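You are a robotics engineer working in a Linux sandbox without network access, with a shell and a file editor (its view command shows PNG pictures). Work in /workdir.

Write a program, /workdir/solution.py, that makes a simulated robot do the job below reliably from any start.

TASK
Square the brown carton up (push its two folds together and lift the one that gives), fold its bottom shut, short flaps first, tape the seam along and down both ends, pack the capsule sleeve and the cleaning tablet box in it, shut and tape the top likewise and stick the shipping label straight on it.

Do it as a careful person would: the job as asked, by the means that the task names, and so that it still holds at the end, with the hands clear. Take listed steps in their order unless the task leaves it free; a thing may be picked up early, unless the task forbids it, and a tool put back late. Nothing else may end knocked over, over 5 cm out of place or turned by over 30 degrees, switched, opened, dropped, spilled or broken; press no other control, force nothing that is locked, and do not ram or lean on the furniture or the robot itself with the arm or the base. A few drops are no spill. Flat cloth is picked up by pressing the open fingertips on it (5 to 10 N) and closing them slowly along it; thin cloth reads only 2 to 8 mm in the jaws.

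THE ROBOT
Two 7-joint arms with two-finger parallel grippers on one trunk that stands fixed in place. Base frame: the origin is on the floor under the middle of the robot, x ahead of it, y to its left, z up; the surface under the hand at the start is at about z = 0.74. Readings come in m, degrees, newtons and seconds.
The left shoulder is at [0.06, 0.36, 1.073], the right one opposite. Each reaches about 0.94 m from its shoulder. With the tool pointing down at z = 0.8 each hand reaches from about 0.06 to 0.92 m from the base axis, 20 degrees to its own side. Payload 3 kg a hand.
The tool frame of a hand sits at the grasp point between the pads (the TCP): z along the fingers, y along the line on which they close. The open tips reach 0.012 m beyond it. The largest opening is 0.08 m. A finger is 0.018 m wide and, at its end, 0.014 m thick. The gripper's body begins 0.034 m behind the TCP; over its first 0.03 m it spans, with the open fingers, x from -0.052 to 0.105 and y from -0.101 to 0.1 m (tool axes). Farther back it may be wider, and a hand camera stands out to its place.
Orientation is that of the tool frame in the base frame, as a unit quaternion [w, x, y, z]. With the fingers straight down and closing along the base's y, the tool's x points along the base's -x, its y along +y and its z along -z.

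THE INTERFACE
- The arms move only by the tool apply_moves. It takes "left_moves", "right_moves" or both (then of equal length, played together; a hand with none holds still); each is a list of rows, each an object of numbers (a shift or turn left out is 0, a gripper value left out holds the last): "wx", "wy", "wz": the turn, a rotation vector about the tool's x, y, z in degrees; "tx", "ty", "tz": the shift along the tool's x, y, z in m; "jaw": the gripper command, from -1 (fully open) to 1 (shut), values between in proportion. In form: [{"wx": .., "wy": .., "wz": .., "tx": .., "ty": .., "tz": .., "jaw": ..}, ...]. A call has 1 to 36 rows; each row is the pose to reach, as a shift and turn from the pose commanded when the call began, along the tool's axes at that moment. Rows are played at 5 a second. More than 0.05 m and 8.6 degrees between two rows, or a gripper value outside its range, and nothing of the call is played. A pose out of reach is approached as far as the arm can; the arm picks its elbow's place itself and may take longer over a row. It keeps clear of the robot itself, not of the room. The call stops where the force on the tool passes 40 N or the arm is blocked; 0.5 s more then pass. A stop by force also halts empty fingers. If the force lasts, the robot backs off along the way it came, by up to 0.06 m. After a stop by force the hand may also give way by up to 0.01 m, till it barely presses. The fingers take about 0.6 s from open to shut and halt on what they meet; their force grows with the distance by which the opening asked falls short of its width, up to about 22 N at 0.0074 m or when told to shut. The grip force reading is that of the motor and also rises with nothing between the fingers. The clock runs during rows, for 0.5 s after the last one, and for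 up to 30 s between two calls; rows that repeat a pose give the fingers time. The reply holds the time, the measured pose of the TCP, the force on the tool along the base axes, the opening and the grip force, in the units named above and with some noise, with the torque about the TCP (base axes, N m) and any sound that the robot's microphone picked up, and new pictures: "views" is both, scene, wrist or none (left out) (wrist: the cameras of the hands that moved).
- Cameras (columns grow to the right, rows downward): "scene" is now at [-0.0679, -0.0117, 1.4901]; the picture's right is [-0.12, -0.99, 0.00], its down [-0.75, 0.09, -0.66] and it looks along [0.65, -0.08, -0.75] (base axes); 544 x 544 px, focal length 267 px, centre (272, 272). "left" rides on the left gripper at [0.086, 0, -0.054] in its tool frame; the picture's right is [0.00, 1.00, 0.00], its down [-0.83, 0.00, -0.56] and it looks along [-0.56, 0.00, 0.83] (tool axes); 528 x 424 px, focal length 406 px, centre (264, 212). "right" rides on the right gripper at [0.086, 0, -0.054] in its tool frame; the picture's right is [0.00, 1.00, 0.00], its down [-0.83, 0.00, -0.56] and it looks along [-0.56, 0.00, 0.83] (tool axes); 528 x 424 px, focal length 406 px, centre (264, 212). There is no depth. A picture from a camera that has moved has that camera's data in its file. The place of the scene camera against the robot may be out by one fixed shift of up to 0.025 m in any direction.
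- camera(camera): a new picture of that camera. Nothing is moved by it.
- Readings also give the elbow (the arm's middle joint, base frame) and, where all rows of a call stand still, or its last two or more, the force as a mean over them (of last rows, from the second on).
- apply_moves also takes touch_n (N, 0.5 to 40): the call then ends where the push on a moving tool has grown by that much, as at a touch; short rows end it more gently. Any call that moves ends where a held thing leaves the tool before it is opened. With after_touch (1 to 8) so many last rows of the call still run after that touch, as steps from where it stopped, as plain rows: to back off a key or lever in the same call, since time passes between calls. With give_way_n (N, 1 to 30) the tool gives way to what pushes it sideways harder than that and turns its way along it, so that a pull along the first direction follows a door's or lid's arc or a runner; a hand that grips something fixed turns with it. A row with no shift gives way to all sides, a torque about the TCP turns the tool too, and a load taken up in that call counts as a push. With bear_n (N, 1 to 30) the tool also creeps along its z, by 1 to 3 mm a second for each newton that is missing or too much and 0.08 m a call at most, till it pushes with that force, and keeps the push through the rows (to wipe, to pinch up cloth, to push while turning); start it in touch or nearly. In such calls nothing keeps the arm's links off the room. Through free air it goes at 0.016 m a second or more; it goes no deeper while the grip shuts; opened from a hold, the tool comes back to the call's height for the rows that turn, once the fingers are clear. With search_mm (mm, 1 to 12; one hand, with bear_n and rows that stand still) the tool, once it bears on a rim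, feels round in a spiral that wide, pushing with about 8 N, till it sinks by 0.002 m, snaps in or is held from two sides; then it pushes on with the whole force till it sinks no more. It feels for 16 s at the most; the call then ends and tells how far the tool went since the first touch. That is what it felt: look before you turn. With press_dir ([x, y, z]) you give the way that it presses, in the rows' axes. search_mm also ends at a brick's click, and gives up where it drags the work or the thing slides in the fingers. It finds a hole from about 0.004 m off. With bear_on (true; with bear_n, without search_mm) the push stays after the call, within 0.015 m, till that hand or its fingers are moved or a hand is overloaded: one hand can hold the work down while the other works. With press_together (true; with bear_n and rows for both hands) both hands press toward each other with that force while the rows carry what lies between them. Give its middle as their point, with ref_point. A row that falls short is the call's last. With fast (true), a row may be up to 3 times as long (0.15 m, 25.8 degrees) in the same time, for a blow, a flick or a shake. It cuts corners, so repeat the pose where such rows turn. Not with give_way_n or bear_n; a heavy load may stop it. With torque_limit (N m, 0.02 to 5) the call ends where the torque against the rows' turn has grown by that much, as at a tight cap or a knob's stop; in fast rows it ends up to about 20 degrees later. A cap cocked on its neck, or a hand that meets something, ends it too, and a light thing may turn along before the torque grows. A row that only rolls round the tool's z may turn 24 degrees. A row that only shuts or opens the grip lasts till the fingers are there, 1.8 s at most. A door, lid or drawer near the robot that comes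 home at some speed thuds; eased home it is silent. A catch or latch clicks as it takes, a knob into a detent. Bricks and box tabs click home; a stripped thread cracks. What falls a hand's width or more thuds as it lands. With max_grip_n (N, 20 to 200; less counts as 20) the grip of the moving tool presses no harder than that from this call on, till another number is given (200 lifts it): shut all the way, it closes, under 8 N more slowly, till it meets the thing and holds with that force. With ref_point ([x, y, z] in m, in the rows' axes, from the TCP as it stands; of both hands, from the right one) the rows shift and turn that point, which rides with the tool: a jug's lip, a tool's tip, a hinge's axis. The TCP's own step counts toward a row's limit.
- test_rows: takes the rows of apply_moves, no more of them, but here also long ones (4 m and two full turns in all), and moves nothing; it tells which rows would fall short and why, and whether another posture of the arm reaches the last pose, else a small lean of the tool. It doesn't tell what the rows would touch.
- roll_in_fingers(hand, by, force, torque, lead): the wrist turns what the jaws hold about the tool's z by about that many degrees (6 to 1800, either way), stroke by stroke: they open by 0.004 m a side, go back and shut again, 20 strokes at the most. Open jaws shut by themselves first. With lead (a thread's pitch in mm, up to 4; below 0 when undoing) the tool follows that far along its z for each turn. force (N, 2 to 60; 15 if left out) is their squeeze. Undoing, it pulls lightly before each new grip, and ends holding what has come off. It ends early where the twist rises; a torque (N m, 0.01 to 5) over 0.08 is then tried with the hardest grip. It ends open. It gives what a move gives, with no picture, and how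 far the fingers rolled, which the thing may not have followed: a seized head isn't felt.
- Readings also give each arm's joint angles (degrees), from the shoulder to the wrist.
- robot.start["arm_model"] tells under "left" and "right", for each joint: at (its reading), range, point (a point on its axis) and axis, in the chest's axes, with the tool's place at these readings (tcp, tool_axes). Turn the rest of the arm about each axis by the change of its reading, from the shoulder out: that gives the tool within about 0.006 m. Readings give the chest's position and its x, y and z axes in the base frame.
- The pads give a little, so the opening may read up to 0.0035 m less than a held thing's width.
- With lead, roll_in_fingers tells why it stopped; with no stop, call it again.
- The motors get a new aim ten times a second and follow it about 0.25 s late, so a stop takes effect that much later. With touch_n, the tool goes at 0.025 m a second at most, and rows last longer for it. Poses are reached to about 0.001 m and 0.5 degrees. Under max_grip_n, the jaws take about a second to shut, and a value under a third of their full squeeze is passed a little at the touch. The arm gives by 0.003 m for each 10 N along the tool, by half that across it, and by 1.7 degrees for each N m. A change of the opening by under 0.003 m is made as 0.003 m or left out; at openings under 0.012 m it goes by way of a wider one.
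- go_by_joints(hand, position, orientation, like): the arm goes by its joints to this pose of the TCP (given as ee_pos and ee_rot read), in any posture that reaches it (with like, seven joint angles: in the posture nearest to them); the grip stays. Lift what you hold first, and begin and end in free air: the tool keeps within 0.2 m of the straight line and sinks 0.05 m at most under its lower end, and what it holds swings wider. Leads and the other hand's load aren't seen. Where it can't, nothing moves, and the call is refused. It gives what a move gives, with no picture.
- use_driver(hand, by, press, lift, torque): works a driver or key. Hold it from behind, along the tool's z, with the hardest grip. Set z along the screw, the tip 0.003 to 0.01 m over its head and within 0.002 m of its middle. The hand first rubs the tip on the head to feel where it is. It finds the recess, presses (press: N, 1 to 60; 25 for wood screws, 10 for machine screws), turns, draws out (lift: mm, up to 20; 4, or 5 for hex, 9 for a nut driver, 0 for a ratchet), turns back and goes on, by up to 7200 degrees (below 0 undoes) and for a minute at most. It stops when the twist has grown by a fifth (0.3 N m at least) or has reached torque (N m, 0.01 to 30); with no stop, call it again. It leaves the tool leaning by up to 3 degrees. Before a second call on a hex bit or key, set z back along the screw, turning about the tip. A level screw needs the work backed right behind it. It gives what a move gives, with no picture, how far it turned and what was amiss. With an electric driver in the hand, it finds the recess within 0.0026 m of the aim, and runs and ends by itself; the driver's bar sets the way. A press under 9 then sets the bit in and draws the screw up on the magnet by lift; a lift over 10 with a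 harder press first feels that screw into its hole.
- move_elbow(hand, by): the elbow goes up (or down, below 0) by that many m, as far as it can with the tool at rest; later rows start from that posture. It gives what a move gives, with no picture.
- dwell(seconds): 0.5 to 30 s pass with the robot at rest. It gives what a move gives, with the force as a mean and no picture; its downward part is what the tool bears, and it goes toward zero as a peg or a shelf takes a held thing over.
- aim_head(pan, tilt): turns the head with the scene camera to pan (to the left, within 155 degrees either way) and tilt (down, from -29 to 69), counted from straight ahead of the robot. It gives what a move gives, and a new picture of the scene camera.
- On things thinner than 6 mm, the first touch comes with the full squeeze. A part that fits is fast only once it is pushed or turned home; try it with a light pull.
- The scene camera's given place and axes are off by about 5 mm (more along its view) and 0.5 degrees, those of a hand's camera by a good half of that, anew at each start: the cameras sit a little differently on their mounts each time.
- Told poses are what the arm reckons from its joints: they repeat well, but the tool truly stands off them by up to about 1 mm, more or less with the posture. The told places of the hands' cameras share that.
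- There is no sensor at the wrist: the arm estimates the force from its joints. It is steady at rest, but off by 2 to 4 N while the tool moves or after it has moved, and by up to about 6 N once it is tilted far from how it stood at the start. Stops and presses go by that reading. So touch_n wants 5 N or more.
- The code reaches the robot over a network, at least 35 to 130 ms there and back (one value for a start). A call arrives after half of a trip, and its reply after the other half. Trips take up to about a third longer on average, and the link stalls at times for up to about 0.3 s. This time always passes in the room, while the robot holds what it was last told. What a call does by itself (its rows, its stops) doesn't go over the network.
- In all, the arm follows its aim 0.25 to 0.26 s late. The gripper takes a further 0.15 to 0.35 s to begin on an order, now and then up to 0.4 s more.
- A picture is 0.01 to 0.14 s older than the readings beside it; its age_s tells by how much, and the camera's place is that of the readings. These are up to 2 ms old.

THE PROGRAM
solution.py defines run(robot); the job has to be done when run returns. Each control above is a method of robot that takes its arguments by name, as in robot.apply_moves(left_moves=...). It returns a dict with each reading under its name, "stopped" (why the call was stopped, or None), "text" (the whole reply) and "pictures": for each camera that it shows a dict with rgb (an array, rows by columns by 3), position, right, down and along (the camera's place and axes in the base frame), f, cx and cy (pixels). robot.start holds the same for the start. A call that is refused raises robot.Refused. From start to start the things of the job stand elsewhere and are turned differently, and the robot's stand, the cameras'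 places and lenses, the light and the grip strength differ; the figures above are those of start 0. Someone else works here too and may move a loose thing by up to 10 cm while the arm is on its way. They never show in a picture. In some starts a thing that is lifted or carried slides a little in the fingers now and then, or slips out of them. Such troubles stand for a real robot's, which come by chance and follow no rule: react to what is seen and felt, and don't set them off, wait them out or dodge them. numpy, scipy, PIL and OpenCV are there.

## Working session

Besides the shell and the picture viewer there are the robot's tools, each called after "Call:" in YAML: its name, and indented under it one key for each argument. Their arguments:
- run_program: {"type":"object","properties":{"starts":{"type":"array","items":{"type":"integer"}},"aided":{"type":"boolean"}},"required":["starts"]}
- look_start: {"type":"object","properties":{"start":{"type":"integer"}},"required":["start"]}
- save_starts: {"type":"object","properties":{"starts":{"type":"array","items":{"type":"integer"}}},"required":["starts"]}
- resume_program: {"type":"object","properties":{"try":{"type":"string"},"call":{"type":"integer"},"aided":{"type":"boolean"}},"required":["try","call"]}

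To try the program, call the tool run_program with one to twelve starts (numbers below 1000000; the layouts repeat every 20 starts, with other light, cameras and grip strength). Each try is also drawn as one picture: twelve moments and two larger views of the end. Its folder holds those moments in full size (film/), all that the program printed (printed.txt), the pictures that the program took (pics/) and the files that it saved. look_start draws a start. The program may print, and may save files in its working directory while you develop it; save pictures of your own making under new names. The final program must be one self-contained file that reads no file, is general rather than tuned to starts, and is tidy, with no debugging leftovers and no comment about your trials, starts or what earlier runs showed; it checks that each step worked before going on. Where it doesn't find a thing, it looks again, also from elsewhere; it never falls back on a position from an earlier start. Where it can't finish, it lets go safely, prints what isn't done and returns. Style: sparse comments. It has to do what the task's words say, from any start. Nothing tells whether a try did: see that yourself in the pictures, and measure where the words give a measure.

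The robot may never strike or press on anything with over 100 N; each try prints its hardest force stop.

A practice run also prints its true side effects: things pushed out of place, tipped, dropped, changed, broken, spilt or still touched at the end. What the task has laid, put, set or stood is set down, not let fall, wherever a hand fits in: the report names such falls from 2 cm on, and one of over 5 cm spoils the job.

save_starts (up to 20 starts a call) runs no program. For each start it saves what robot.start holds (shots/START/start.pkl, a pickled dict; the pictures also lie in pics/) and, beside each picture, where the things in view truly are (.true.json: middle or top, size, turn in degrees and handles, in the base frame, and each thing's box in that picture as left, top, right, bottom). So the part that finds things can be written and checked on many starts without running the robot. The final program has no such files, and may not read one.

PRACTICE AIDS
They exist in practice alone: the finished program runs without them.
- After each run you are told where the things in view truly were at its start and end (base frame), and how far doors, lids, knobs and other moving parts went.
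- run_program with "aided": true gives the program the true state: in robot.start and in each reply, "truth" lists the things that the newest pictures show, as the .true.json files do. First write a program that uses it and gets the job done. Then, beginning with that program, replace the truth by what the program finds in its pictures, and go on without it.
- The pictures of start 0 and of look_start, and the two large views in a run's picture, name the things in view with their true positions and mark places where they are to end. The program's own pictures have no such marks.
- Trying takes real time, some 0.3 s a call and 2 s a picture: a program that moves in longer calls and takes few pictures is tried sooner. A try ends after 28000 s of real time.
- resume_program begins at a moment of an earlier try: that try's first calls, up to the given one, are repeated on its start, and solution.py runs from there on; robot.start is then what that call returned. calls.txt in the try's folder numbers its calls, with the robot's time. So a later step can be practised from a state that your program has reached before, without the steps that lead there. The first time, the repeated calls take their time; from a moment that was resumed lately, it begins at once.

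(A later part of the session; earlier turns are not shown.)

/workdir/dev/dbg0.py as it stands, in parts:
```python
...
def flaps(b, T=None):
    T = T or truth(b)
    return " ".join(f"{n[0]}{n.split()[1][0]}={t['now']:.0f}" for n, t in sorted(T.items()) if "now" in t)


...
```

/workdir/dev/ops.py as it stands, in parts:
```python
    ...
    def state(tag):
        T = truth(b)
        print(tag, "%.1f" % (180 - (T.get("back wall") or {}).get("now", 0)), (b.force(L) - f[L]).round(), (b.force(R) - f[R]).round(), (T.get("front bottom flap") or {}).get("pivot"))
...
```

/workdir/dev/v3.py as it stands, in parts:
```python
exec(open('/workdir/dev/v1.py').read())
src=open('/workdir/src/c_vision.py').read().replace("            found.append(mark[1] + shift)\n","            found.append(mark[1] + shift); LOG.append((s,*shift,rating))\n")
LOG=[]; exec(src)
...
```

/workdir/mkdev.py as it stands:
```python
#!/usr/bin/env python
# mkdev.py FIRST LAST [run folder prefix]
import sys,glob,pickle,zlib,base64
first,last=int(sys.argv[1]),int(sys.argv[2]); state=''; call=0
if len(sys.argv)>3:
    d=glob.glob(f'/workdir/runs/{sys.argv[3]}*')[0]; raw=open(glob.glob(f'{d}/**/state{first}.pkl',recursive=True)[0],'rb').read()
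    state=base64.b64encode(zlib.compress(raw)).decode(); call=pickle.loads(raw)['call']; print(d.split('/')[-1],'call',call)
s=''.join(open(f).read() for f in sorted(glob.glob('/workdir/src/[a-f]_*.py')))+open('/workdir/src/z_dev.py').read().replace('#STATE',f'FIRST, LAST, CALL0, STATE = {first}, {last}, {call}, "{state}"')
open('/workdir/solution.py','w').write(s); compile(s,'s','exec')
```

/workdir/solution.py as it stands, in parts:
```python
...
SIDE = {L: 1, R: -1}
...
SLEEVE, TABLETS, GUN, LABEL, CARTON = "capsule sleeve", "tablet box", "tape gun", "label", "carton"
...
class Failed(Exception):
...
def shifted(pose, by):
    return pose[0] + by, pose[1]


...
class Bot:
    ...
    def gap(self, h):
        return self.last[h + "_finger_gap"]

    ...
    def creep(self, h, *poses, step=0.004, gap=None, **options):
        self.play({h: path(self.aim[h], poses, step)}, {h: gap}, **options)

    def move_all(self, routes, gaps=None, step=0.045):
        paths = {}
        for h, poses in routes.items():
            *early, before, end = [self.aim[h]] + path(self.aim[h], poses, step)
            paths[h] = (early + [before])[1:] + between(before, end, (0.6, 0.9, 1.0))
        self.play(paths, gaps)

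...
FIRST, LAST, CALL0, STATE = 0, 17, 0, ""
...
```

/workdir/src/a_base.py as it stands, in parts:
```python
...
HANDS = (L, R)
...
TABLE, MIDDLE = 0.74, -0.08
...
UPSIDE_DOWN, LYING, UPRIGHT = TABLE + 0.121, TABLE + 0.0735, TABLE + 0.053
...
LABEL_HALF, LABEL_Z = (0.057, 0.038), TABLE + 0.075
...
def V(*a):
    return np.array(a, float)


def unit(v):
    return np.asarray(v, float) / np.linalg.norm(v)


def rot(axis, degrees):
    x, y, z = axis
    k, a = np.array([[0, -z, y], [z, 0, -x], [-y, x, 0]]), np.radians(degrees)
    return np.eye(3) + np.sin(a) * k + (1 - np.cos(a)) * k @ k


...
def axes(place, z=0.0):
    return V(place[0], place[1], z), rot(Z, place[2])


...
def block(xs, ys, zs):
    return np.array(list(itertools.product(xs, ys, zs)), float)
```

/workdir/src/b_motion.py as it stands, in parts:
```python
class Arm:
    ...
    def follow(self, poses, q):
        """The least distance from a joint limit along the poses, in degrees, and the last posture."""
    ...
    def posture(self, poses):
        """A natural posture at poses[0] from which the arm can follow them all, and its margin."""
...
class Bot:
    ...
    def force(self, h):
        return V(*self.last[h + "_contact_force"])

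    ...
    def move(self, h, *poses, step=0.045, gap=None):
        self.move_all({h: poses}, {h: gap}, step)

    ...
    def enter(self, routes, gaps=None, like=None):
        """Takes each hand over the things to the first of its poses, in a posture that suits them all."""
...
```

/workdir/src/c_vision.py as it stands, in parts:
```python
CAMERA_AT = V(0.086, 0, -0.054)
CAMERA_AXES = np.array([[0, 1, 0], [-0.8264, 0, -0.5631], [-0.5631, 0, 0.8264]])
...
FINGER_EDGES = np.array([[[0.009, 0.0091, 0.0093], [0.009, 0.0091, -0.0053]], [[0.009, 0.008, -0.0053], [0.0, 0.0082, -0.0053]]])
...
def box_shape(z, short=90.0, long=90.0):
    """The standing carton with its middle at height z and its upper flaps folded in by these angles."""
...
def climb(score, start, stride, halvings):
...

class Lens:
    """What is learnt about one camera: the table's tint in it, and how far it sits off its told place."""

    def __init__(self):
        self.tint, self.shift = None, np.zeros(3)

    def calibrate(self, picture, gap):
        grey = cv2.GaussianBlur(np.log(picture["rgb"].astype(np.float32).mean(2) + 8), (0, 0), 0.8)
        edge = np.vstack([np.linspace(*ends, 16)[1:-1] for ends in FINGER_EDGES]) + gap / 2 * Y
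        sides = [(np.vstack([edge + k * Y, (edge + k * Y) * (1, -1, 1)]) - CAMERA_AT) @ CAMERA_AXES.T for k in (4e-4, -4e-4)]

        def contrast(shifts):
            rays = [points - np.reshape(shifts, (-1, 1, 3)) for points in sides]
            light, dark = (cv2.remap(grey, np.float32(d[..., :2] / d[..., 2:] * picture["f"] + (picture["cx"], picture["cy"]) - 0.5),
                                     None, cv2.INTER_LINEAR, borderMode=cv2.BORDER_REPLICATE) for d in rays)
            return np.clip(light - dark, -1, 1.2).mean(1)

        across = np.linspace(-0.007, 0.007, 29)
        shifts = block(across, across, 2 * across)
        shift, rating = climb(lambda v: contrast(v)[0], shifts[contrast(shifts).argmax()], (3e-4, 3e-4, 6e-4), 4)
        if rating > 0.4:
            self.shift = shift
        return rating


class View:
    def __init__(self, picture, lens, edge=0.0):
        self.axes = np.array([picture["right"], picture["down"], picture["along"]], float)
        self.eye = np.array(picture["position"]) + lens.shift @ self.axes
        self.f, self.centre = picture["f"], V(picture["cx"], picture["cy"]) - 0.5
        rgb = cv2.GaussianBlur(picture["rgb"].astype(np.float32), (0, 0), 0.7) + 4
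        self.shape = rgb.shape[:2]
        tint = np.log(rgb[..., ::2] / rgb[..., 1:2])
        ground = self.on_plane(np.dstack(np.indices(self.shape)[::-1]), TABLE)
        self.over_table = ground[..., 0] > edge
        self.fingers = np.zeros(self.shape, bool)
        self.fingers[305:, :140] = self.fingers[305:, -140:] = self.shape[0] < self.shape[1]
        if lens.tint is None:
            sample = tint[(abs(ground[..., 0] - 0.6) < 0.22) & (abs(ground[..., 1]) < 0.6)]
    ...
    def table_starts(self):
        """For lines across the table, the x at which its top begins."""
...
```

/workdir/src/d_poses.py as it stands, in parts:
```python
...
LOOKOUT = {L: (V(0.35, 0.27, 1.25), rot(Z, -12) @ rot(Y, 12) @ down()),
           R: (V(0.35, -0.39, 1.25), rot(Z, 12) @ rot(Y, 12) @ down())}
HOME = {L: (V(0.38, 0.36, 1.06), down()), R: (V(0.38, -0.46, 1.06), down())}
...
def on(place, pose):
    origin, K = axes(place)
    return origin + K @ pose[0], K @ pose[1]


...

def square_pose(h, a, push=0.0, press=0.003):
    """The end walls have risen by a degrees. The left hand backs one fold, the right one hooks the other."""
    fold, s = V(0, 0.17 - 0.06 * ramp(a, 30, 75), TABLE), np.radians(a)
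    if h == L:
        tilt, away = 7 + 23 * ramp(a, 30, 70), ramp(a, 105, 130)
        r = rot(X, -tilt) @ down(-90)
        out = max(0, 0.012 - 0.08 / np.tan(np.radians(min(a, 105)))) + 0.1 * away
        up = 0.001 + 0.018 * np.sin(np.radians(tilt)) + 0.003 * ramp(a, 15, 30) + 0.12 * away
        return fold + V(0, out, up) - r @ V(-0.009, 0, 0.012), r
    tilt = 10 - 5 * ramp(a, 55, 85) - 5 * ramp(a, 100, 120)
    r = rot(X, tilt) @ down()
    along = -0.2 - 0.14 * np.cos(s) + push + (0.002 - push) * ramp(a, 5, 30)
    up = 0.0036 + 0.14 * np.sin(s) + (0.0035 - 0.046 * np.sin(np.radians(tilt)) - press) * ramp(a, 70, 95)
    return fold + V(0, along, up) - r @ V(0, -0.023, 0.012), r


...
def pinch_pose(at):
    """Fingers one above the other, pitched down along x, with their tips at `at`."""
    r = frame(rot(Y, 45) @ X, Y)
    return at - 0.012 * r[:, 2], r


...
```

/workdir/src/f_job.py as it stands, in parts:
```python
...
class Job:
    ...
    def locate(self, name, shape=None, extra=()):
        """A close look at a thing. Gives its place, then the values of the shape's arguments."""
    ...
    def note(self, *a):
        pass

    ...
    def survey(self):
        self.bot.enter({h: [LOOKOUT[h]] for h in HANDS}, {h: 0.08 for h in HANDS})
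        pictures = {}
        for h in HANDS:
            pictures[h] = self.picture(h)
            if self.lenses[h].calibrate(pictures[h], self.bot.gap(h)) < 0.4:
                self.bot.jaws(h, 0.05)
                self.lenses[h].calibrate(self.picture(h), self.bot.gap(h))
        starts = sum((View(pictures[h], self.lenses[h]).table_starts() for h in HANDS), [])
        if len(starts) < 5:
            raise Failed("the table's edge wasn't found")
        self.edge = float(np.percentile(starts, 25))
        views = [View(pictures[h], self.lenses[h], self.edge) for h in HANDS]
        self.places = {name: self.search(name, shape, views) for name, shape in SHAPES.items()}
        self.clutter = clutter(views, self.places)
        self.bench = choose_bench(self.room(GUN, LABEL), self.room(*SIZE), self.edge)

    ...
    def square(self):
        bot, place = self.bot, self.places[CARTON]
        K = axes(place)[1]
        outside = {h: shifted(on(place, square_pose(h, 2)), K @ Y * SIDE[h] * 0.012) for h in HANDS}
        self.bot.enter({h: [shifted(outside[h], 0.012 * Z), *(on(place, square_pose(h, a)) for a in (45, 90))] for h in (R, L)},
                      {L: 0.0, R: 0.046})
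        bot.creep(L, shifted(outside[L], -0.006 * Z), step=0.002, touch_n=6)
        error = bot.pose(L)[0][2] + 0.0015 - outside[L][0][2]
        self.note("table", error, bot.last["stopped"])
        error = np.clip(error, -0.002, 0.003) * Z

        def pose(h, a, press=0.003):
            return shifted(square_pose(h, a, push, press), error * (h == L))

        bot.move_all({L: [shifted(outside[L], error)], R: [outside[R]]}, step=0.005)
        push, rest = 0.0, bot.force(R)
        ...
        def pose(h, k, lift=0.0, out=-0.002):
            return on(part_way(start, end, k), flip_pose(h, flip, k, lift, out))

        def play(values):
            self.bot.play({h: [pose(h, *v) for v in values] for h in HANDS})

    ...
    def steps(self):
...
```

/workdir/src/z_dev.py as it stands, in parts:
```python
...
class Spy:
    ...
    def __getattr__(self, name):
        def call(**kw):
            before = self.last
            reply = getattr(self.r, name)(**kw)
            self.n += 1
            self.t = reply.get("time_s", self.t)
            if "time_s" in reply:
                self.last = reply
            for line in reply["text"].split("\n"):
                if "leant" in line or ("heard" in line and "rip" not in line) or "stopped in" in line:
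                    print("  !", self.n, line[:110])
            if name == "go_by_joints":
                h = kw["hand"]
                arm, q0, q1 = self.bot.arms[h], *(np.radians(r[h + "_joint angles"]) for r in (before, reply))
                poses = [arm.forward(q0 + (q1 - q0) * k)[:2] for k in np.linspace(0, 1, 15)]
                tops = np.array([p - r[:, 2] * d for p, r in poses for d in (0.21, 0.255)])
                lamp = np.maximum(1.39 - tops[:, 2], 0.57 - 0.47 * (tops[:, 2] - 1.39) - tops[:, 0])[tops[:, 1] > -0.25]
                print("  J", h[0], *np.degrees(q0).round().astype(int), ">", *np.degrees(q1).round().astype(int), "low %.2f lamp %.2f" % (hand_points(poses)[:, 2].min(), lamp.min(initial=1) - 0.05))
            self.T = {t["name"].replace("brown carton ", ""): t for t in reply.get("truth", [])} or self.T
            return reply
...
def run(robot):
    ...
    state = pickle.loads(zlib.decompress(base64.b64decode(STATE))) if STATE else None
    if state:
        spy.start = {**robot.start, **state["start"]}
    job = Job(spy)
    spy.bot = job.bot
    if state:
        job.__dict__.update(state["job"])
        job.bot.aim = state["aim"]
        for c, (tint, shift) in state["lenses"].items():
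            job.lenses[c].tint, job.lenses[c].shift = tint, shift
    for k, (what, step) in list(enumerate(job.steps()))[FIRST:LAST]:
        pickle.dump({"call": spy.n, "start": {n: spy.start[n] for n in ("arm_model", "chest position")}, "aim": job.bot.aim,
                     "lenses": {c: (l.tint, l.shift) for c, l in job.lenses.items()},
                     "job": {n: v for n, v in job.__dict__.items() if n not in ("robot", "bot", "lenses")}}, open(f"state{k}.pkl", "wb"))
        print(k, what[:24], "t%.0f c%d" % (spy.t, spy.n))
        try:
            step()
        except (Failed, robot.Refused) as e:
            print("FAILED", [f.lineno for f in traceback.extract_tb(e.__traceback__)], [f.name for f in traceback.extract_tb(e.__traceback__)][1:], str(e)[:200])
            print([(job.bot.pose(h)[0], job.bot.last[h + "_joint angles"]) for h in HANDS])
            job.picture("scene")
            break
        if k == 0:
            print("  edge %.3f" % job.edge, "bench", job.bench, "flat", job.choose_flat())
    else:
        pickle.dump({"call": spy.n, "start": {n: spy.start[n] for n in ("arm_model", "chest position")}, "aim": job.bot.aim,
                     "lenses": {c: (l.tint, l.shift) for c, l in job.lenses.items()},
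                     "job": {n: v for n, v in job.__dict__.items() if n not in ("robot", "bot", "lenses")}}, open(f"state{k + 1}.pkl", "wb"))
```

View /workdir/runs/085_start11/film.png

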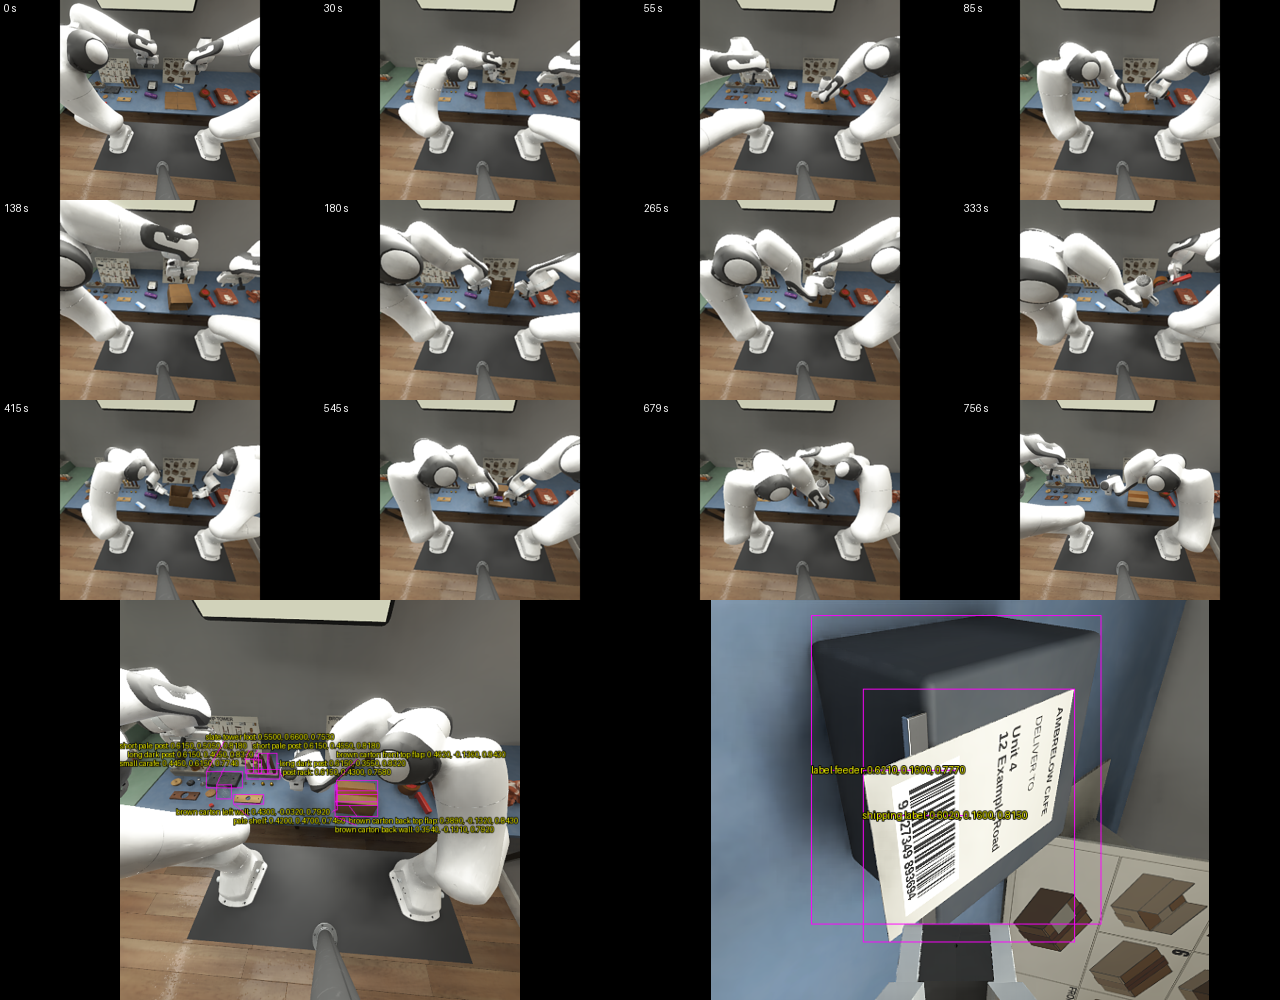

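```bash
cd /workdir && ls dev/ && grep -n "label" -i dev/ops.py dev/e*.py | head -30
```

```text
arm.py
body.py
crop.py
dbg0.py
dbg1.py
e1.py
e2.py
g1.py
k.py
k10.py
k11.py
k12.py
kin.py
kin2.py
kin3.py
kin4.py
kin5.py
kin6.py
kin7.py
kin8.py
kin9.py
lib0.py
lib1.py
lib2.py
lib3.py
m1.py
m2.py
m3.py
map.py
mont.py
off.py
ops.py
p1.py
p2.py
p3.py
p4.py
p5.py
s1.py
s2.py
sq_test.py
t1.py
tools.py
v1.py
v2.py
v3.py
v4.py
dev/ops.py:333:def take_label(b, end, heading, pitch=45):
dev/ops.py:344:    print("pinch", b.gap(R), (b.force(R) - f).round(), label_truth(b))
dev/ops.py:347:    print("lifted", b.gap(R), label_truth(b))
dev/ops.py:350:def label_truth(b):
dev/e2.py:13:    take_label(b, V(0.538, 0.21, 0.815), 0)
dev/e2.py:19:        print(tag, "%.4f" % b.gap(R), *((K.T @ (b.force(h) - f[h])).round() for h in (L, R)), label_truth(b), b.pos(L)[2])
```

```bash
cd /workdir && sed -n 325,360p dev/ops.py; cat dev/e2.py | head -50; cat runs/073*/printed.txt | cut -c1-200 | head -30
```

```text
def pinch_pose(at, heading, pitch, side=1):
    """Fingers pitched down along heading, one above the other; at is where their tips meet."""
    K = rot(Z, heading)
    r = frame(K @ rot(Y, pitch) @ X, x=side * K @ Y)
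    return at - 0.012 * r[:, 2], r


def take_label(b, end, heading, pitch=45):
    K = rot(Z, heading)
    hinge = end + 0.038 * K @ X
    def pose(lift):
        return pinch_pose(hinge - 0.025 * K @ rot(Y, lift) @ X, heading, pitch)
    p, r = pose(0)
    enter(b, R, [(p - 0.04 * r[:, 2] + 0.08 * Z, r), (p, r)], gap=0.032)
    b.move(R, (p - 0.04 * r[:, 2], r), gap=0.032)
    b.move(R, (p, r), speed=0.01)
    f = b.force(R)
    b.play({R: [(*pose(a), jaw_for(np.interp(a, (0, pitch), (0.032, 0.016)))) for a in steps(0, pitch, 7)] + [(*pose(pitch), 1.0)] * 5})
    print("pinch", b.gap(R), (b.force(R) - f).round(), label_truth(b))
    p = b.cmd[R][0]
    b.move(R, (p + K @ V(-0.015, 0, 0.03), r), (p + K @ V(-0.03, 0, 0.14), r), speed=0.012)
    print("lifted", b.gap(R), label_truth(b))


def label_truth(b):
    return [(t["centre"], t["yaw"], t["tilt"]) for n, t in truth(b).items() if "shipping" in n], sounds(b)

def run(robot):
    b = Bot(robot)
    top, yaw = V(0.4245, -0.104, 0.8455), -13.4
    K = rot(Z, yaw)
    mid = top + K @ V(-0.028, 0, 0)
    far = mid + 0.057 * K @ Y
    def pose(back, up):
        return pinch_pose(far + K @ V(0, -back, up), yaw + 90, 45)
    def press(back, up, tilt=22):
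        return touch(far + K @ V(0, -back, up), K @ rot(X, -tilt) @ down(-90), -Z, 0.03)
    b.move(L, (V(0.42, 0.52, 1.2), down(0)))
    take_label(b, V(0.538, 0.21, 0.815), 0)
    b.move(R, (V(0.47, 0.0, 1.02), rot(Z, 40) @ b.cmd[R][1]), pose(0.06, 0.12))
    enter(b, L, [press(-0.05, 0.12), press(0.02, 0), press(0.11, 0)], gap=0.03)
    f = {h: b.force(h) for h in (L, R)}
    def st(tag):
        b.picture(L)
        print(tag, "%.4f" % b.gap(R), *((K.T @ (b.force(h) - f[h])).round() for h in (L, R)), label_truth(b), b.pos(L)[2])
    b.play({R: b.route(R, *(pose(*v) for v in ((0.058, 0.085), (0.064, 0.075), (0.082, 0.055), (0.094, 0.035), (0.097, 0.02))), step=0.004)})
    st("laid")
    b.move(L, press(0.015, 0.02), gap=0.03)
    b.go(L, *press(0.02, -0.004), step=0.004)
    st("press")
    b.go(L, *press(0.055, -0.004), step=0.004)
    st("wipe")
    b.play({R: [(*b.cmd[R], jaw_for(0.012))] * 5})
    st("open")
    for k in range(4):
        b.go(R, b.cmd[R][0] - 0.008 * K @ Y, step=0.002)
        st("back")
    print(mid)
enter right joints 46 > -20 -15 [  54.   34.    3.   98.  -67.   41. -163.]
pinch 0.0004 [2. 1. 4.] ([([0.595, 0.21, 0.841], -90.0, 44)], [])
lifted 0.0003 ([([0.555, 0.212, 0.93], -90.0, 55)], [])
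enter left rows 22 35
laid 0.0003 [ 0.  0. -0.] [-0.  0. -1.] ([([0.397, -0.093, 0.858], -13.0, 0)], []) 0.9794
press 0.0003 [-2.  2. 10.] [ 1. -1. -1.] ([([0.397, -0.093, 0.858], -13.0, 0)], []) 0.8597
wipe 0.0003 [ 0.  5. 11.] [-0. -6.  2.] ([([0.396, -0.094, 0.858], -13.0, 0)], []) 0.8599
open 0.0123 [ 0.  3. 10.] [ 1. -1. -1.] ([([0.396, -0.096, 0.856], -13.0, 0)], []) 0.8596
back 0.0123 [ 0.  2. 10.] [ 1. -0. -1.] ([([0.395, -0.098, 0.855], -13.0, 0)], []) 0.8596
back 0.0123 [1. 3. 9.] [ 1. -1. -1.] ([([0.395, -0.1, 0.845], -13.0, 0)], []) 0.8596
back 0.0123 [ 0.  2. 10.] [0. 0. 0.] ([([0.395, -0.1, 0.845], -13.0, 0)], []) 0.8596
back 0.0123 [ 1.  2. 10.] [ 1.  0. -1.] ([([0.395, -0.1, 0.845], -13.0, 0)], []) 0.8596
[ 0.3973 -0.0975  0.8455]
```

```bash
cd /workdir
python - <<'EOF'
s=open('src/c_vision.py').read()
a=s.index('class Lens:'); b=s.index('        rgb = cv2.GaussianBlur(picture["rgb"].astype(np.float32), (0, 0), 0.7) + 4')
s=s[:a]+'''def greys(picture, blur):
    return cv2.GaussianBlur(np.log(picture["rgb"].astype(np.float32).mean(2) + 8), (0, 0), blur)


def pixels_at(image, picture, rays):
    pixels = rays[..., :2] / rays[..., 2:] * picture["f"] + (picture["cx"], picture["cy"]) - 0.5
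    return cv2.remap(image, np.float32(pixels), None, cv2.INTER_LINEAR, borderMode=cv2.BORDER_REPLICATE)


class Lens:
    """What is learnt about one camera: the table's tint in it, and how it sits off its told place."""

    def __init__(self):
        self.tint, self.shift, self.tilt = None, np.zeros(3), np.eye(3)

    def place(self, picture):
        told = np.array([picture["right"], picture["down"], picture["along"]], float)
        return np.array(picture["position"]) + self.shift @ told, self.tilt @ told

    def find_shift(self, picture, gap):
        grey = greys(picture, 0.8)
        edge = np.vstack([np.linspace(*ends, 16)[1:-1] for ends in FINGER_EDGES]) + gap / 2 * Y
        sides = [(np.vstack([edge + k * Y, (edge + k * Y) * (1, -1, 1)]) - CAMERA_AT) @ CAMERA_AXES.T for k in (4e-4, -4e-4)]

        def contrast(shifts):
            light, dark = (pixels_at(grey, picture, (points - np.reshape(shifts, (-1, 1, 3))) @ self.tilt.T) for points in sides)
            return np.clip(light - dark, -1, 1.2).mean(1)

        across = np.linspace(-0.007, 0.007, 29)
        shifts = block(across, across, 2 * across)
        shift, rating = climb(lambda v: contrast(v)[0], shifts[contrast(shifts).argmax()], (3e-4, 3e-4, 6e-4), 4)
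        if rating > 0.4:
            self.shift = shift
        return rating

    def find_tilt(self, pictures):
        """Two pictures from one place, rolled about the line of sight, agree only under the true tilt."""
        details = [greys(picture, 1.2) - greys(picture, 5) for picture in pictures]
        (eye, axes_now), across = self.place(pictures[0]), np.linspace(-0.36, 0.36, 140)
        rays = block(across, across, [1])
        rays = rays[np.hypot(*rays.T[:2]) < 0.36] @ axes_now
        points = eye + rays * (TABLE - eye[2]) / rays[:, 2:]

        def agreement(angles):
            self.tilt = rot(X, angles[0]) @ rot(Y, angles[1])
            places = [self.place(picture) for picture in pictures]
            return np.corrcoef([pixels_at(detail, picture, (points[None] - at) @ turn.T)[0]
                                for detail, picture, (at, turn) in zip(details, pictures, places)])[0, 1]

        angles, rating = climb(agreement, (0, 0), (0.3, 0.3), 6)
        agreement(angles * (rating > 0.5))
        return angles, rating


class View:
    def __init__(self, picture, lens, edge=0.0):
        self.eye, self.axes = lens.place(picture)
        self.f, self.centre = picture["f"], V(picture["cx"], picture["cy"]) - 0.5
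'''+s[b:]
open('src/c_vision.py','w').write(s)

s=open('src/d_poses.py').read()
s=s.replace('''def square_pose(''','''def rolled(pose, angle):
    """The hand turned about its camera's line of sight."""
    r = pose[1] @ rot(unit(CAMERA_AXES[2]), angle)
    return pose[0] + (pose[1] - r) @ CAMERA_AT, r


def square_pose(''')
open('src/d_poses.py','w').write(s)
EOF
cd dev && python - <<'EOF'
from m1 import *
for h in HANDS:
    for a in (45,-45):
        P=[LOOKOUT[h],rolled(LOOKOUT[h],a/2),rolled(LOOKOUT[h],a)]
        q,m=ARM[h].posture(P[:1]); mm,q2=ARM[h].follow(P,q)
        print(h,a,P[-1][0],P[-1][0]-0.29*P[-1][1][:,2],np.degrees(q).round(),np.degrees(q2).round(),round(mm))
    print(LOOKOUT[h][0]-0.29*LOOKOUT[h][1][:,2])
EOF
```

```text
left 45 [0.333 0.244 1.245] [0.325 0.128 1.511] [  9. -37.   5. 125.   3. 104.   1.] [ 20. -41.  12. 130. -14. 100. -25.] 44
left -45 [0.345 0.3   1.245] [0.385 0.41  1.511] [  9. -37.   5. 125.   3. 104.   1.] [ -3. -43.  -1. 132.  21. 100.  27.] 42
[0.409 0.257 1.534]
right 45 [ 0.345 -0.42   1.245] [ 0.385 -0.53   1.511] [ -5. -39.   1. 126.  -3. 104. -17.] [-17. -37.  -5. 127.  15. 106.   9.] 47
right -45 [ 0.333 -0.364  1.245] [ 0.325 -0.248  1.511] [ -5. -39.   1. 126.  -3. 104. -17.] [  7. -50.   6. 137. -19.  95. -43.] 37
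[ 0.409 -0.377  1.534]
```

```bash
cd /workdir && python - <<'EOF'
s=open('src/c_vision.py').read()
s=s.replace('''    def find_shift(self, picture, gap):
        grey = greys(picture, 0.8)
''','''    def calibrate(self, pictures, gap):
        for _ in range(2):
            self.find_shift(pictures, gap)
            tilt = self.find_tilt(pictures)
        return self.find_shift(pictures, gap), *tilt

    def find_shift(self, pictures, gap):
        picture, grey = pictures[0], np.mean([greys(picture, 0.8) for picture in pictures], 0)
''')
open('src/c_vision.py','w').write(s)
s=open('src/f_job.py').read()
a=s.index('        pictures = {}\n'); b=s.index('        self.places = {name: self.search')
s=s[:a]+'''        pictures = {h: [self.picture(h)] for h in HANDS}
        self.bot.move_all({h: [rolled(LOOKOUT[h], -SIDE[h] * a) for a in (15, 30, 45)] for h in HANDS})
        for h in HANDS:
            pictures[h].append(self.picture(h))
            self.note("lens", *self.lenses[h].calibrate(pictures[h], self.bot.gap(h)), self.lenses[h].shift * 1000)
        starts = sum((View(pictures[h][0], self.lenses[h]).table_starts() for h in HANDS), [])
        if len(starts) < 5:
            raise Failed("the table's edge wasn't found")
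        self.edge = float(np.percentile(starts, 25))
        views = [View(pictures[h][0], self.lenses[h], self.edge) for h in HANDS]
'''+s[b:]
s=s.replace('''        bot.creep(L, shifted(outside[L], -0.006 * Z), step=0.002, touch_n=6)
        error = bot.pose(L)[0][2] + 0.0015 - outside[L][0][2]''','''        bot.creep(L, shifted(outside[L], 0.003 * Z), step=0.002)
        bot.creep(L, shifted(outside[L], -0.005 * Z), step=0.0005, touch_n=6)
        error = bot.pose(L)[0][2] + 0.0015 - outside[L][0][2]''')
open('src/f_job.py','w').write(s)
s=open('src/z_dev.py').read()
s=s.replace('(l.tint, l.shift)','l.__dict__').replace('''        for c, (tint, shift) in state["lenses"].items():
            job.lenses[c].tint, job.lenses[c].shift = tint, shift''','''        for c, d in state["lenses"].items():
            job.lenses[c].__dict__.update(d if isinstance(d, dict) else {"tint": d[0], "shift": d[1]})''')
s=s.replace('''                if "leant" in line or''','''                if "short" in line or "leant" in line or''').replace('line[:110]','line[:230 if "short" in line else 110]')
s=s.replace('''            job.picture("scene")''','''            print(job.bot.last["text"][:400].split("\\n")[:2])
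            job.picture("scene")''')
open('src/z_dev.py','w').write(s)
EOF
cat > dev/e1.py <<'EOF'

def run(robot):
    spy = Spy(robot); job = Job(spy); spy.bot = job.bot
    job.survey()
    for name in (CARTON, LABEL, GUN):
        job.locate(name)
EOF
cat > x.sh <<'EOF'
#!/bin/bash
# x.sh file [FIRST prefix]: dev build + experiment file (redefines run or Job methods)
/workdir/mkdev.py ${2:-0} ${3:-17} $4 && cat $1 >> /workdir/solution.py && python -m py_compile /workdir/solution.py
EOF
./x.sh dev/e1.py
```

```text
(no output)
```

Call:
run_program:
  starts: [11,12,13,14]
  aided: true

```text
start 11: the program ran to its end; ended at 30 s after 18 calls; force stops 0; side effects: none; picture: runs/086_start11/film.png
truly, at the start (base frame, m): capsule sleeve middle [0.482, 0.165, 0.76], turned -106.0 degrees; brown carton inside top [0.4, -0.1, 0.813], turned -90.0 degrees; cleaning tablet box middle [0.633, -0.168, 0.757], turned 64.0 degrees; shipping label middle [0.595, 0.16, 0.815], turned -90.0 degrees; label feeder middle [0.621, 0.16, 0.777], turned -90.0 degrees; brown carton back top flap middle [0.531, -0.24, 0.751], turned to 0.0 degrees (shut 90.0, open 0.0); long dark post middle [0.615, 0.355, 0.832], turned -90.0 degrees; leaflet middle [0.819, -0.17, 0.873], turned -90.0 degrees; brown carton back wall middle [0.445, -0.24, 0.751], turned to 178.0 degrees (shut 90.0, open 0.0); long dark post middle [0.615, 0.405, 0.832], turned -90.0 degrees; brown carton front top flap middle [0.531, -0.1, 0.742], turned to 0.0 degrees (shut 90.0, open 0.0); red tape gun middle [0.509, -0.476, 0.769], turned 10.0 degrees; brown carton left top flap middle [0.527, -0.07, 0.748], turned to 0.0 degrees (shut 90.0, open 0.0); brown carton back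 bottom flap middle [0.359, -0.24, 0.751], turned to 0.0 degrees (shut 90.0, open 0.0); brown carton left wall middle [0.445, -0.07, 0.748], turned to 2.0 degrees (shut 90.0, open 0.0); short pale post middle [0.615, 0.455, 0.818], turned -90.0 degrees
truly, at the end (base frame, m): brown carton middle [0.445, -0.1, 0.742], turned -90.0 degrees; capsule sleeve middle [0.482, 0.165, 0.76], turned -106.0 degrees; brown carton inside top [0.4, -0.1, 0.813], turned -90.0 degrees; cleaning tablet box middle [0.633, -0.168, 0.757], turned 64.0 degrees; shipping label middle [0.595, 0.16, 0.815], turned -90.0 degrees; red tape gun middle [0.509, -0.476, 0.769], turned 10.0 degrees; folded orange t-shirt middle [0.522, -0.685, 0.791], turned -90.0 degrees; folded orange t-shirt middle [0.522, -0.69, 0.771], turned -89.0 degrees; folded orange t-shirt middle [0.521, -0.683, 0.75], turned -91.0 degrees; long dark post middle [0.615, 0.355, 0.832], turned -90.0 degrees; long dark post middle [0.615, 0.405, 0.832], turned -90.0 degrees; brown carton right wall middle [0.445, -0.27, 0.744], turned to 2.0 degrees (shut 90.0, open 0.0); pale shelf middle [0.42, 0.47, 0.745], turned -90.0 degrees; brown carton right bottom flap middle [0.363, -0.27, 0.744], turned to -0.0 degrees (shut 90.0, open 0.0); brown carton right top flap middle [0.528, -0.27, 0.744], turned to -0.0 degrees (shut 90.0, open 0.0); brown carton back wall middle [0.445, -0.24, 0.751], turned to 178.0 degrees (shut 90.0, open 0.0)
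truly, parts that move: brown carton back top flap turns from 90 (shut) to 0 (open) degrees: 0 at the start, 0 to 0 on the way, 0 at the end; brown carton back wall turns from 90 (shut) to 0 (open) degrees: 178 at the start, 178 to 178 on the way, 178 at the end; brown carton front top flap turns from 90 (shut) to 0 (open) degrees: 0 at the start, 0 to 0 on the way, 0 at the end; brown carton left top flap turns from 90 (shut) to 0 (open) degrees: 0 at the start, 0 to 0 on the way, 0 at the end; brown carton back bottom flap turns from 90 (shut) to 0 (open) degrees: 0 at the start, 0 to 0 on the way, 0 at the end; brown carton left wall turns from 90 (shut) to 0 (open) degrees: 2 at the start, 2 to 2 on the way, 2 at the end; brown carton front bottom flap turns from 90 (shut) to 0 (open) degrees: 0 at the start, 0 to 0 on the way, 0 at the end; brown carton left bottom flap turns from 90 (shut) to 0 (open) degrees: 0 at the start, 0 to 0 on the way, 0 at the end
  lens 0.8035873 [0.019 0.309] 0.9916 [ 0.387 -0.35 -0.775]
  lens 0.97554314 [-0.141 -0.319] 0.9819 [ 0 -3  0]
  J l 0 -42 -1 159 22 74 19 > 38 -16 -7 141 13 64 21 low 1.01 lamp 0.11
  car 0.445 -0.172 [0.6] m0.95 err -0 -2 0.6 bb0 bt0 bw178 lb0 lt0 lw2
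  lab 0.595 0.159 [0.2] m0.96 err -0 -1 0.2 
  tap 0.419 -0.509 [10.3] m0.81 err -1 -0 0.3

start 12: the program ran to its end; ended at 30 s after 18 calls; force stops 0; side effects: none; picture: runs/086_start12/film.png
truly, at the start (base frame, m): capsule sleeve middle [0.693, -0.049, 0.76], turned -76.0 degrees; brown carton inside top [0.447, 0.013, 0.813], turned -80.0 degrees; cleaning tablet box middle [0.695, -0.269, 0.757], turned 94.0 degrees; shipping label middle [0.661, 0.229, 0.815], turned -123.0 degrees; long dark post middle [0.665, 0.405, 0.832], turned -90.0 degrees; label feeder middle [0.683, 0.214, 0.777], turned -123.0 degrees; long dark post middle [0.665, 0.455, 0.832], turned -90.0 degrees; brass thumb nut middle [0.585, 0.41, 0.75], turned -90.0 degrees; brown carton left top flap middle [0.567, 0.064, 0.748], turned to 0.0 degrees (shut 90.0, open 0.0); short pale post middle [0.665, 0.505, 0.818], turned -90.0 degrees; brown carton back bottom flap middle [0.43, -0.132, 0.751], turned to 0.0 degrees (shut 90.0, open 0.0); brown carton back wall middle [0.515, -0.118, 0.751], turned to 178.0 degrees (shut 90.0, open 0.0); brass thumb nut middle [0.585, 0.465, 0.75], turned -90.0 degrees; brown carton front top flap middle [0.576, 0.035, 0.742], turned to 0.0 degrees (shut 90.0, open 0.0); brown carton left wall middle [0.485, 0.05, 0.748], turned to 2.0 degrees (shut 90.0, open 0.0); post rack middle [0.665, 0.48, 0.758], turned -90.0 degrees
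truly, at the end (base frame, m): brown carton middle [0.491, 0.02, 0.742], turned -80.0 degrees; capsule sleeve middle [0.693, -0.049, 0.76], turned -76.0 degrees; brown carton inside top [0.447, 0.013, 0.813], turned -80.0 degrees; cleaning tablet box middle [0.695, -0.269, 0.757], turned 94.0 degrees; shipping label middle [0.661, 0.229, 0.815], turned -123.0 degrees; red tape gun middle [0.616, -0.435, 0.769], turned -1.0 degrees; folded orange t-shirt middle [0.572, -0.635, 0.791], turned -90.0 degrees; folded orange t-shirt middle [0.572, -0.64, 0.771], turned -89.0 degrees; folded orange t-shirt middle [0.571, -0.633, 0.75], turned -91.0 degrees; pale shelf middle [0.47, 0.52, 0.745], turned -90.0 degrees; long dark post middle [0.665, 0.405, 0.832], turned -90.0 degrees; brass thumb nut middle [0.585, 0.41, 0.75], turned -90.0 degrees; long dark post middle [0.665, 0.455, 0.832], turned -90.0 degrees; brown carton right wall middle [0.52, -0.147, 0.744], turned to 2.0 degrees (shut 90.0, open 0.0); brass thumb nut middle [0.585, 0.465, 0.75], turned -90.0 degrees; brown carton right bottom flap middle [0.439, -0.161, 0.744], turned to -0.0 degrees (shut 90.0, open 0.0)
truly, parts that move: brown carton left top flap turns from 90 (shut) to 0 (open) degrees: 0 at the start, 0 to 0 on the way, 0 at the end; brown carton back bottom flap turns from 90 (shut) to 0 (open) degrees: 0 at the start, 0 to 0 on the way, 0 at the end; brown carton back wall turns from 90 (shut) to 0 (open) degrees: 178 at the start, 178 to 178 on the way, 178 at the end; brown carton front top flap turns from 90 (shut) to 0 (open) degrees: 0 at the start, 0 to 0 on the way, 0 at the end; brown carton left wall turns from 90 (shut) to 0 (open) degrees: 2 at the start, 2 to 2 on the way,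 2 at the end; brown carton left bottom flap turns from 90 (shut) to 0 (open) degrees: 0 at the start, 0 to 0 on the way, 0 at the end; brown carton front bottom flap turns from 90 (shut) to 0 (open) degrees: 0 at the start, 0 to 0 on the way, 0 at the end; brown carton right bottom flap turns from 90 (shut) to 0 (open) degrees: -0 at the start, -0 to -0 on the way, -0 at the end
  lens 0.7804819 [ 0.131 -0.3 ] 0.9911 [-1  2  2]
  lens 1.0224388 [-0.066 0.178] 0.9815 [-2  2 -3]
  J l -1 -43 -1 159 22 74 19 > 31 -7 -4 132 13 66 17 low 1.01 lamp 0.06
  car 0.503 -0.049 [10.3] m0.96 err -0 0 0.5 bb0 bt0 bw178 lb0 lt0 lw2
  lab 0.661 0.230 [-33.] m0.94 err 0 1 -0.0 
  tap 0.520 -0.451 [-0.9] m0.84 err -2 -1 0.1

start 13: the program ran to its end; ended at 29 s after 18 calls; force stops 0; side effects: none; picture: runs/086_start13/film.png
truly, at the start (base frame, m): brown carton middle [0.391, -0.045, 0.742], turned -100.0 degrees; capsule sleeve middle [0.613, -0.055, 0.76], turned -119.0 degrees; brown carton inside top [0.347, -0.037, 0.813], turned -100.0 degrees; cleaning tablet box middle [0.622, -0.233, 0.757], turned -96.0 degrees; shipping label middle [0.516, 0.185, 0.815], turned -80.0 degrees; label feeder middle [0.542, 0.19, 0.777], turned -80.0 degrees; long dark post middle [0.565, 0.355, 0.832], turned -90.0 degrees; brown carton back top flap middle [0.451, -0.198, 0.751], turned to 0.0 degrees (shut 90.0, open 0.0); long dark post middle [0.565, 0.405, 0.832], turned -90.0 degrees; red tape gun middle [0.429, -0.45, 0.769], turned 16.0 degrees; brass thumb nut middle [0.485, 0.36, 0.75], turned -90.0 degrees; brown carton back wall middle [0.366, -0.182, 0.751], turned to 178.0 degrees (shut 90.0, open 0.0); brown carton left top flap middle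 [0.478, -0.03, 0.748], turned to 0.0 degrees (shut 90.0, open 0.0); brown carton left wall middle [0.397, -0.015, 0.748], turned to 2.0 degrees (shut 90.0, open 0.0); brown carton front top flap middle [0.476, -0.06, 0.742], turned to 0.0 degrees (shut 90.0, open 0.0); short pale post middle [0.565, 0.455, 0.818], turned -90.0 degrees
truly, at the end (base frame, m): brown carton middle [0.391, -0.045, 0.742], turned -100.0 degrees; capsule sleeve middle [0.613, -0.055, 0.76], turned -119.0 degrees; brown carton inside top [0.347, -0.037, 0.813], turned -100.0 degrees; cleaning tablet box middle [0.622, -0.233, 0.757], turned -96.0 degrees; shipping label middle [0.516, 0.185, 0.815], turned -80.0 degrees; red tape gun middle [0.429, -0.45, 0.769], turned 16.0 degrees; long dark post middle [0.565, 0.355, 0.832], turned -90.0 degrees; long dark post middle [0.565, 0.405, 0.832], turned -90.0 degrees; folded orange t-shirt middle [0.472, -0.685, 0.791], turned -90.0 degrees; folded orange t-shirt middle [0.472, -0.69, 0.771], turned -89.0 degrees; short pale post middle [0.565, 0.455, 0.818], turned -90.0 degrees; brass thumb nut middle [0.485, 0.36, 0.75], turned -90.0 degrees; folded orange t-shirt middle [0.471, -0.683, 0.75], turned -91.0 degrees; brass thumb nut middle [0.485, 0.415, 0.75], turned -90.0 degrees; pale shelf middle [0.37, 0.47, 0.745], turned -90.0 degrees; short pale post middle [0.565, 0.505, 0.818], turned -90.0 degrees
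truly, parts that move: brown carton back top flap turns from 90 (shut) to 0 (open) degrees: 0 at the start, 0 to 0 on the way, 0 at the end; brown carton back wall turns from 90 (shut) to 0 (open) degrees: 178 at the start, 178 to 178 on the way, 178 at the end; brown carton left top flap turns from 90 (shut) to 0 (open) degrees: 0 at the start, 0 to 0 on the way, 0 at the end; brown carton left wall turns from 90 (shut) to 0 (open) degrees: 2 at the start, 2 to 2 on the way, 2 at the end; brown carton front top flap turns from 90 (shut) to 0 (open) degrees: 0 at the start, 0 to 0 on the way, 0 at the end; brown carton left bottom flap turns from 90 (shut) to 0 (open) degrees: 0 at the start, 0 to 0 on the way, 0 at the end; brown carton back bottom flap turns from 90 (shut) to 0 (open) degrees: 0 at the start, 0 to 0 on the way, 0 at the end; brown carton right top flap turns from 90 (shut) to 0 (open) degrees: -0 at the start, -0 to -0 on the way, -0 at the end
  lens 0.85861284 [-0.469 0.066] 0.9911 [ 1 -2 -3]
  lens 1.059466 [-0.291 0.  ] 0.9771 [-2  0  1]
  J l 4 -43 -6 159 19 73 21 > 40 -26 -4 151 14 64 26 low 1.01 lamp 0.16
  car 0.378 -0.115 [-10.1] m0.95 err -0 -2 0.3 bb0 bt0 bw178 lb0 lt0 lw2
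  lab 0.516 0.185 [10.] m0.95 err 0 -0 -0.0 
  tap 0.345 -0.493 [16.5] m0.88 err 1 -1 0.5

start 14: the program ran to its end; ended at 31 s after 18 calls; force stops 0; side effects: none; picture: runs/086_start14/film.png
truly, at the start (base frame, m): capsule sleeve middle [0.65, -0.02, 0.76], turned -87.0 degrees; brown carton inside top [0.4, -0.05, 0.813], turned -90.0 degrees; cleaning tablet box middle [0.61, -0.207, 0.757], turned 77.0 degrees; shipping label middle [0.595, 0.21, 0.815], turned -90.0 degrees; long dark post middle [0.615, 0.405, 0.832], turned -90.0 degrees; label feeder middle [0.621, 0.21, 0.777], turned -90.0 degrees; long dark post middle [0.615, 0.455, 0.832], turned -90.0 degrees; short pale post middle [0.615, 0.505, 0.818], turned -90.0 degrees; brown carton back top flap middle [0.531, -0.19, 0.751], turned to 0.0 degrees (shut 90.0, open 0.0); post rack middle [0.615, 0.48, 0.758], turned -90.0 degrees; brown carton back wall middle [0.445, -0.19, 0.751], turned to 178.0 degrees (shut 90.0, open 0.0); short pale post middle [0.615, 0.555, 0.818], turned -90.0 degrees; red tape gun middle [0.509, -0.426, 0.769], turned 10.0 degrees; brown carton back bottom flap middle [0.359, -0.19, 0.751], turned to 0.0 degrees (shut 90.0, open 0.0); brown carton front top flap middle [0.531, -0.05, 0.742], turned to 0.0 degrees (shut 90.0, open 0.0); brown carton left top flap middle [0.527, -0.02, 0.748], turned to 0.0 degrees (shut 90.0, open 0.0)
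truly, at the end (base frame, m): brown carton middle [0.445, -0.05, 0.742], turned -90.0 degrees; capsule sleeve middle [0.65, -0.02, 0.76], turned -87.0 degrees; brown carton inside top [0.4, -0.05, 0.813], turned -90.0 degrees; cleaning tablet box middle [0.61, -0.207, 0.757], turned 77.0 degrees; shipping label middle [0.595, 0.21, 0.815], turned -90.0 degrees; red tape gun middle [0.509, -0.426, 0.769], turned 10.0 degrees; folded orange t-shirt middle [0.521, -0.635, 0.791], turned -90.0 degrees; folded orange t-shirt middle [0.522, -0.64, 0.771], turned -89.0 degrees; folded orange t-shirt middle [0.52, -0.633, 0.75], turned -91.0 degrees; long dark post middle [0.615, 0.405, 0.832], turned -90.0 degrees; brown carton right wall middle [0.445, -0.22, 0.744], turned to 2.0 degrees (shut 90.0, open 0.0); long dark post middle [0.615, 0.455, 0.832], turned -90.0 degrees; brown carton right bottom flap middle [0.363, -0.22, 0.744], turned to -0.0 degrees (shut 90.0, open 0.0); brown carton right top flap middle [0.527, -0.22, 0.744], turned to -0.0 degrees (shut 90.0, open 0.0); brown carton back wall middle [0.445, -0.19, 0.751], turned to 178.0 degrees (shut 90.0, open 0.0); pale shelf middle [0.42, 0.52, 0.745], turned -90.0 degrees
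truly, parts that move: brown carton back top flap turns from 90 (shut) to 0 (open) degrees: 0 at the start, 0 to 0 on the way, 0 at the end; brown carton back wall turns from 90 (shut) to 0 (open) degrees: 178 at the start, 178 to 178 on the way, 178 at the end; brown carton back bottom flap turns from 90 (shut) to 0 (open) degrees: 0 at the start, 0 to 0 on the way, 0 at the end; brown carton front top flap turns from 90 (shut) to 0 (open) degrees: 0 at the start, 0 to 0 on the way, 0 at the end; brown carton left top flap turns from 90 (shut) to 0 (open) degrees: 0 at the start, 0 to 0 on the way, 0 at the end; brown carton left bottom flap turns from 90 (shut) to 0 (open) degrees: 0 at the start, 0 to 0 on the way, 0 at the end; brown carton right bottom flap turns from 90 (shut) to 0 (open) degrees: -0 at the start, -0 to -0 on the way, -0 at the end; brown carton right wall turns from 90 (shut) to 0 (open) degrees: 2 at the start, 2 to 2 on the way, 2 at the end
  lens 0.77136904 [0.056 0.009] 0.9866 [-2 -1 -3]
  lens 0.9125915 [-0.028 0.075] 0.9796 [ 3 -1  5]
  J l -2 -43 0 159 23 74 18 > 38 -15 -7 140 12 64 21 low 1.01 lamp 0.11
  car 0.447 -0.122 [0.2] m0.94 err 2 -2 0.2 bb0 bt0 bw178 lb0 lt0 lw2
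  lab 0.598 0.209 [-0.4] m0.96 err 3 -1 -0.4 
  tap 0.421 -0.459 [10.3] m0.82 err 1 0 0.3
```

```bash
cd /workdir && cat > dev/e1.py <<'EOF'

def lab(self, tag):
    self.picture(R); t = self.robot.T.get("shipping label")
    print(tag, "%.4f" % self.bot.gap(R), self.bot.force(R).round(), self.bot.pose(R)[0], t and (t["centre"], t["yaw"], t["tilt"], t["size"]))

def stick_label(self):
    bot = self.bot
    place = self.locate(CARTON, lambda: box_shape(UPRIGHT))
    label = self.locate(LABEL)
    bot.enter({L: [shifted(HOME[L], V(0.04, 0.18, 0))]})
    lifts = steps(0, 45, 7)
    pinch = [on(label, pinch_pose(V(-0.019, 0, LABEL_Z) - 0.025 * rot(Y, a) @ X)) for a in (0, *lifts)]
    back = shifted(pinch[0], -0.04 * pinch[0][1][:, 2])
    K = axes(label)[1]
    self.bot.enter({R: [shifted(back, 0.04 * Z), pinch[0]]}, {R: 0.032})
    bot.move(R, back)
    bot.move(R, pinch[0], step=0.01)
    lab(self, "at")
    bot.play({R: pinch[1:] + pinch[-1:] * 5}, {R: [*np.interp(lifts, (0, 45), (0.032, 0.016))] + [0.0] * 5})
    lab(self, "shut")
    for k in (0.25, 0.5, 1, 1.5, 2):
        bot.creep(R, shifted(pinch[-1], k * K @ V(-0.015, 0, 0.03)))
        lab(self, k)
Job.stick_label = stick_label
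EOF
./x.sh dev/e1.py 15 16 085_start11
```

```text
085_start11 call 250
```

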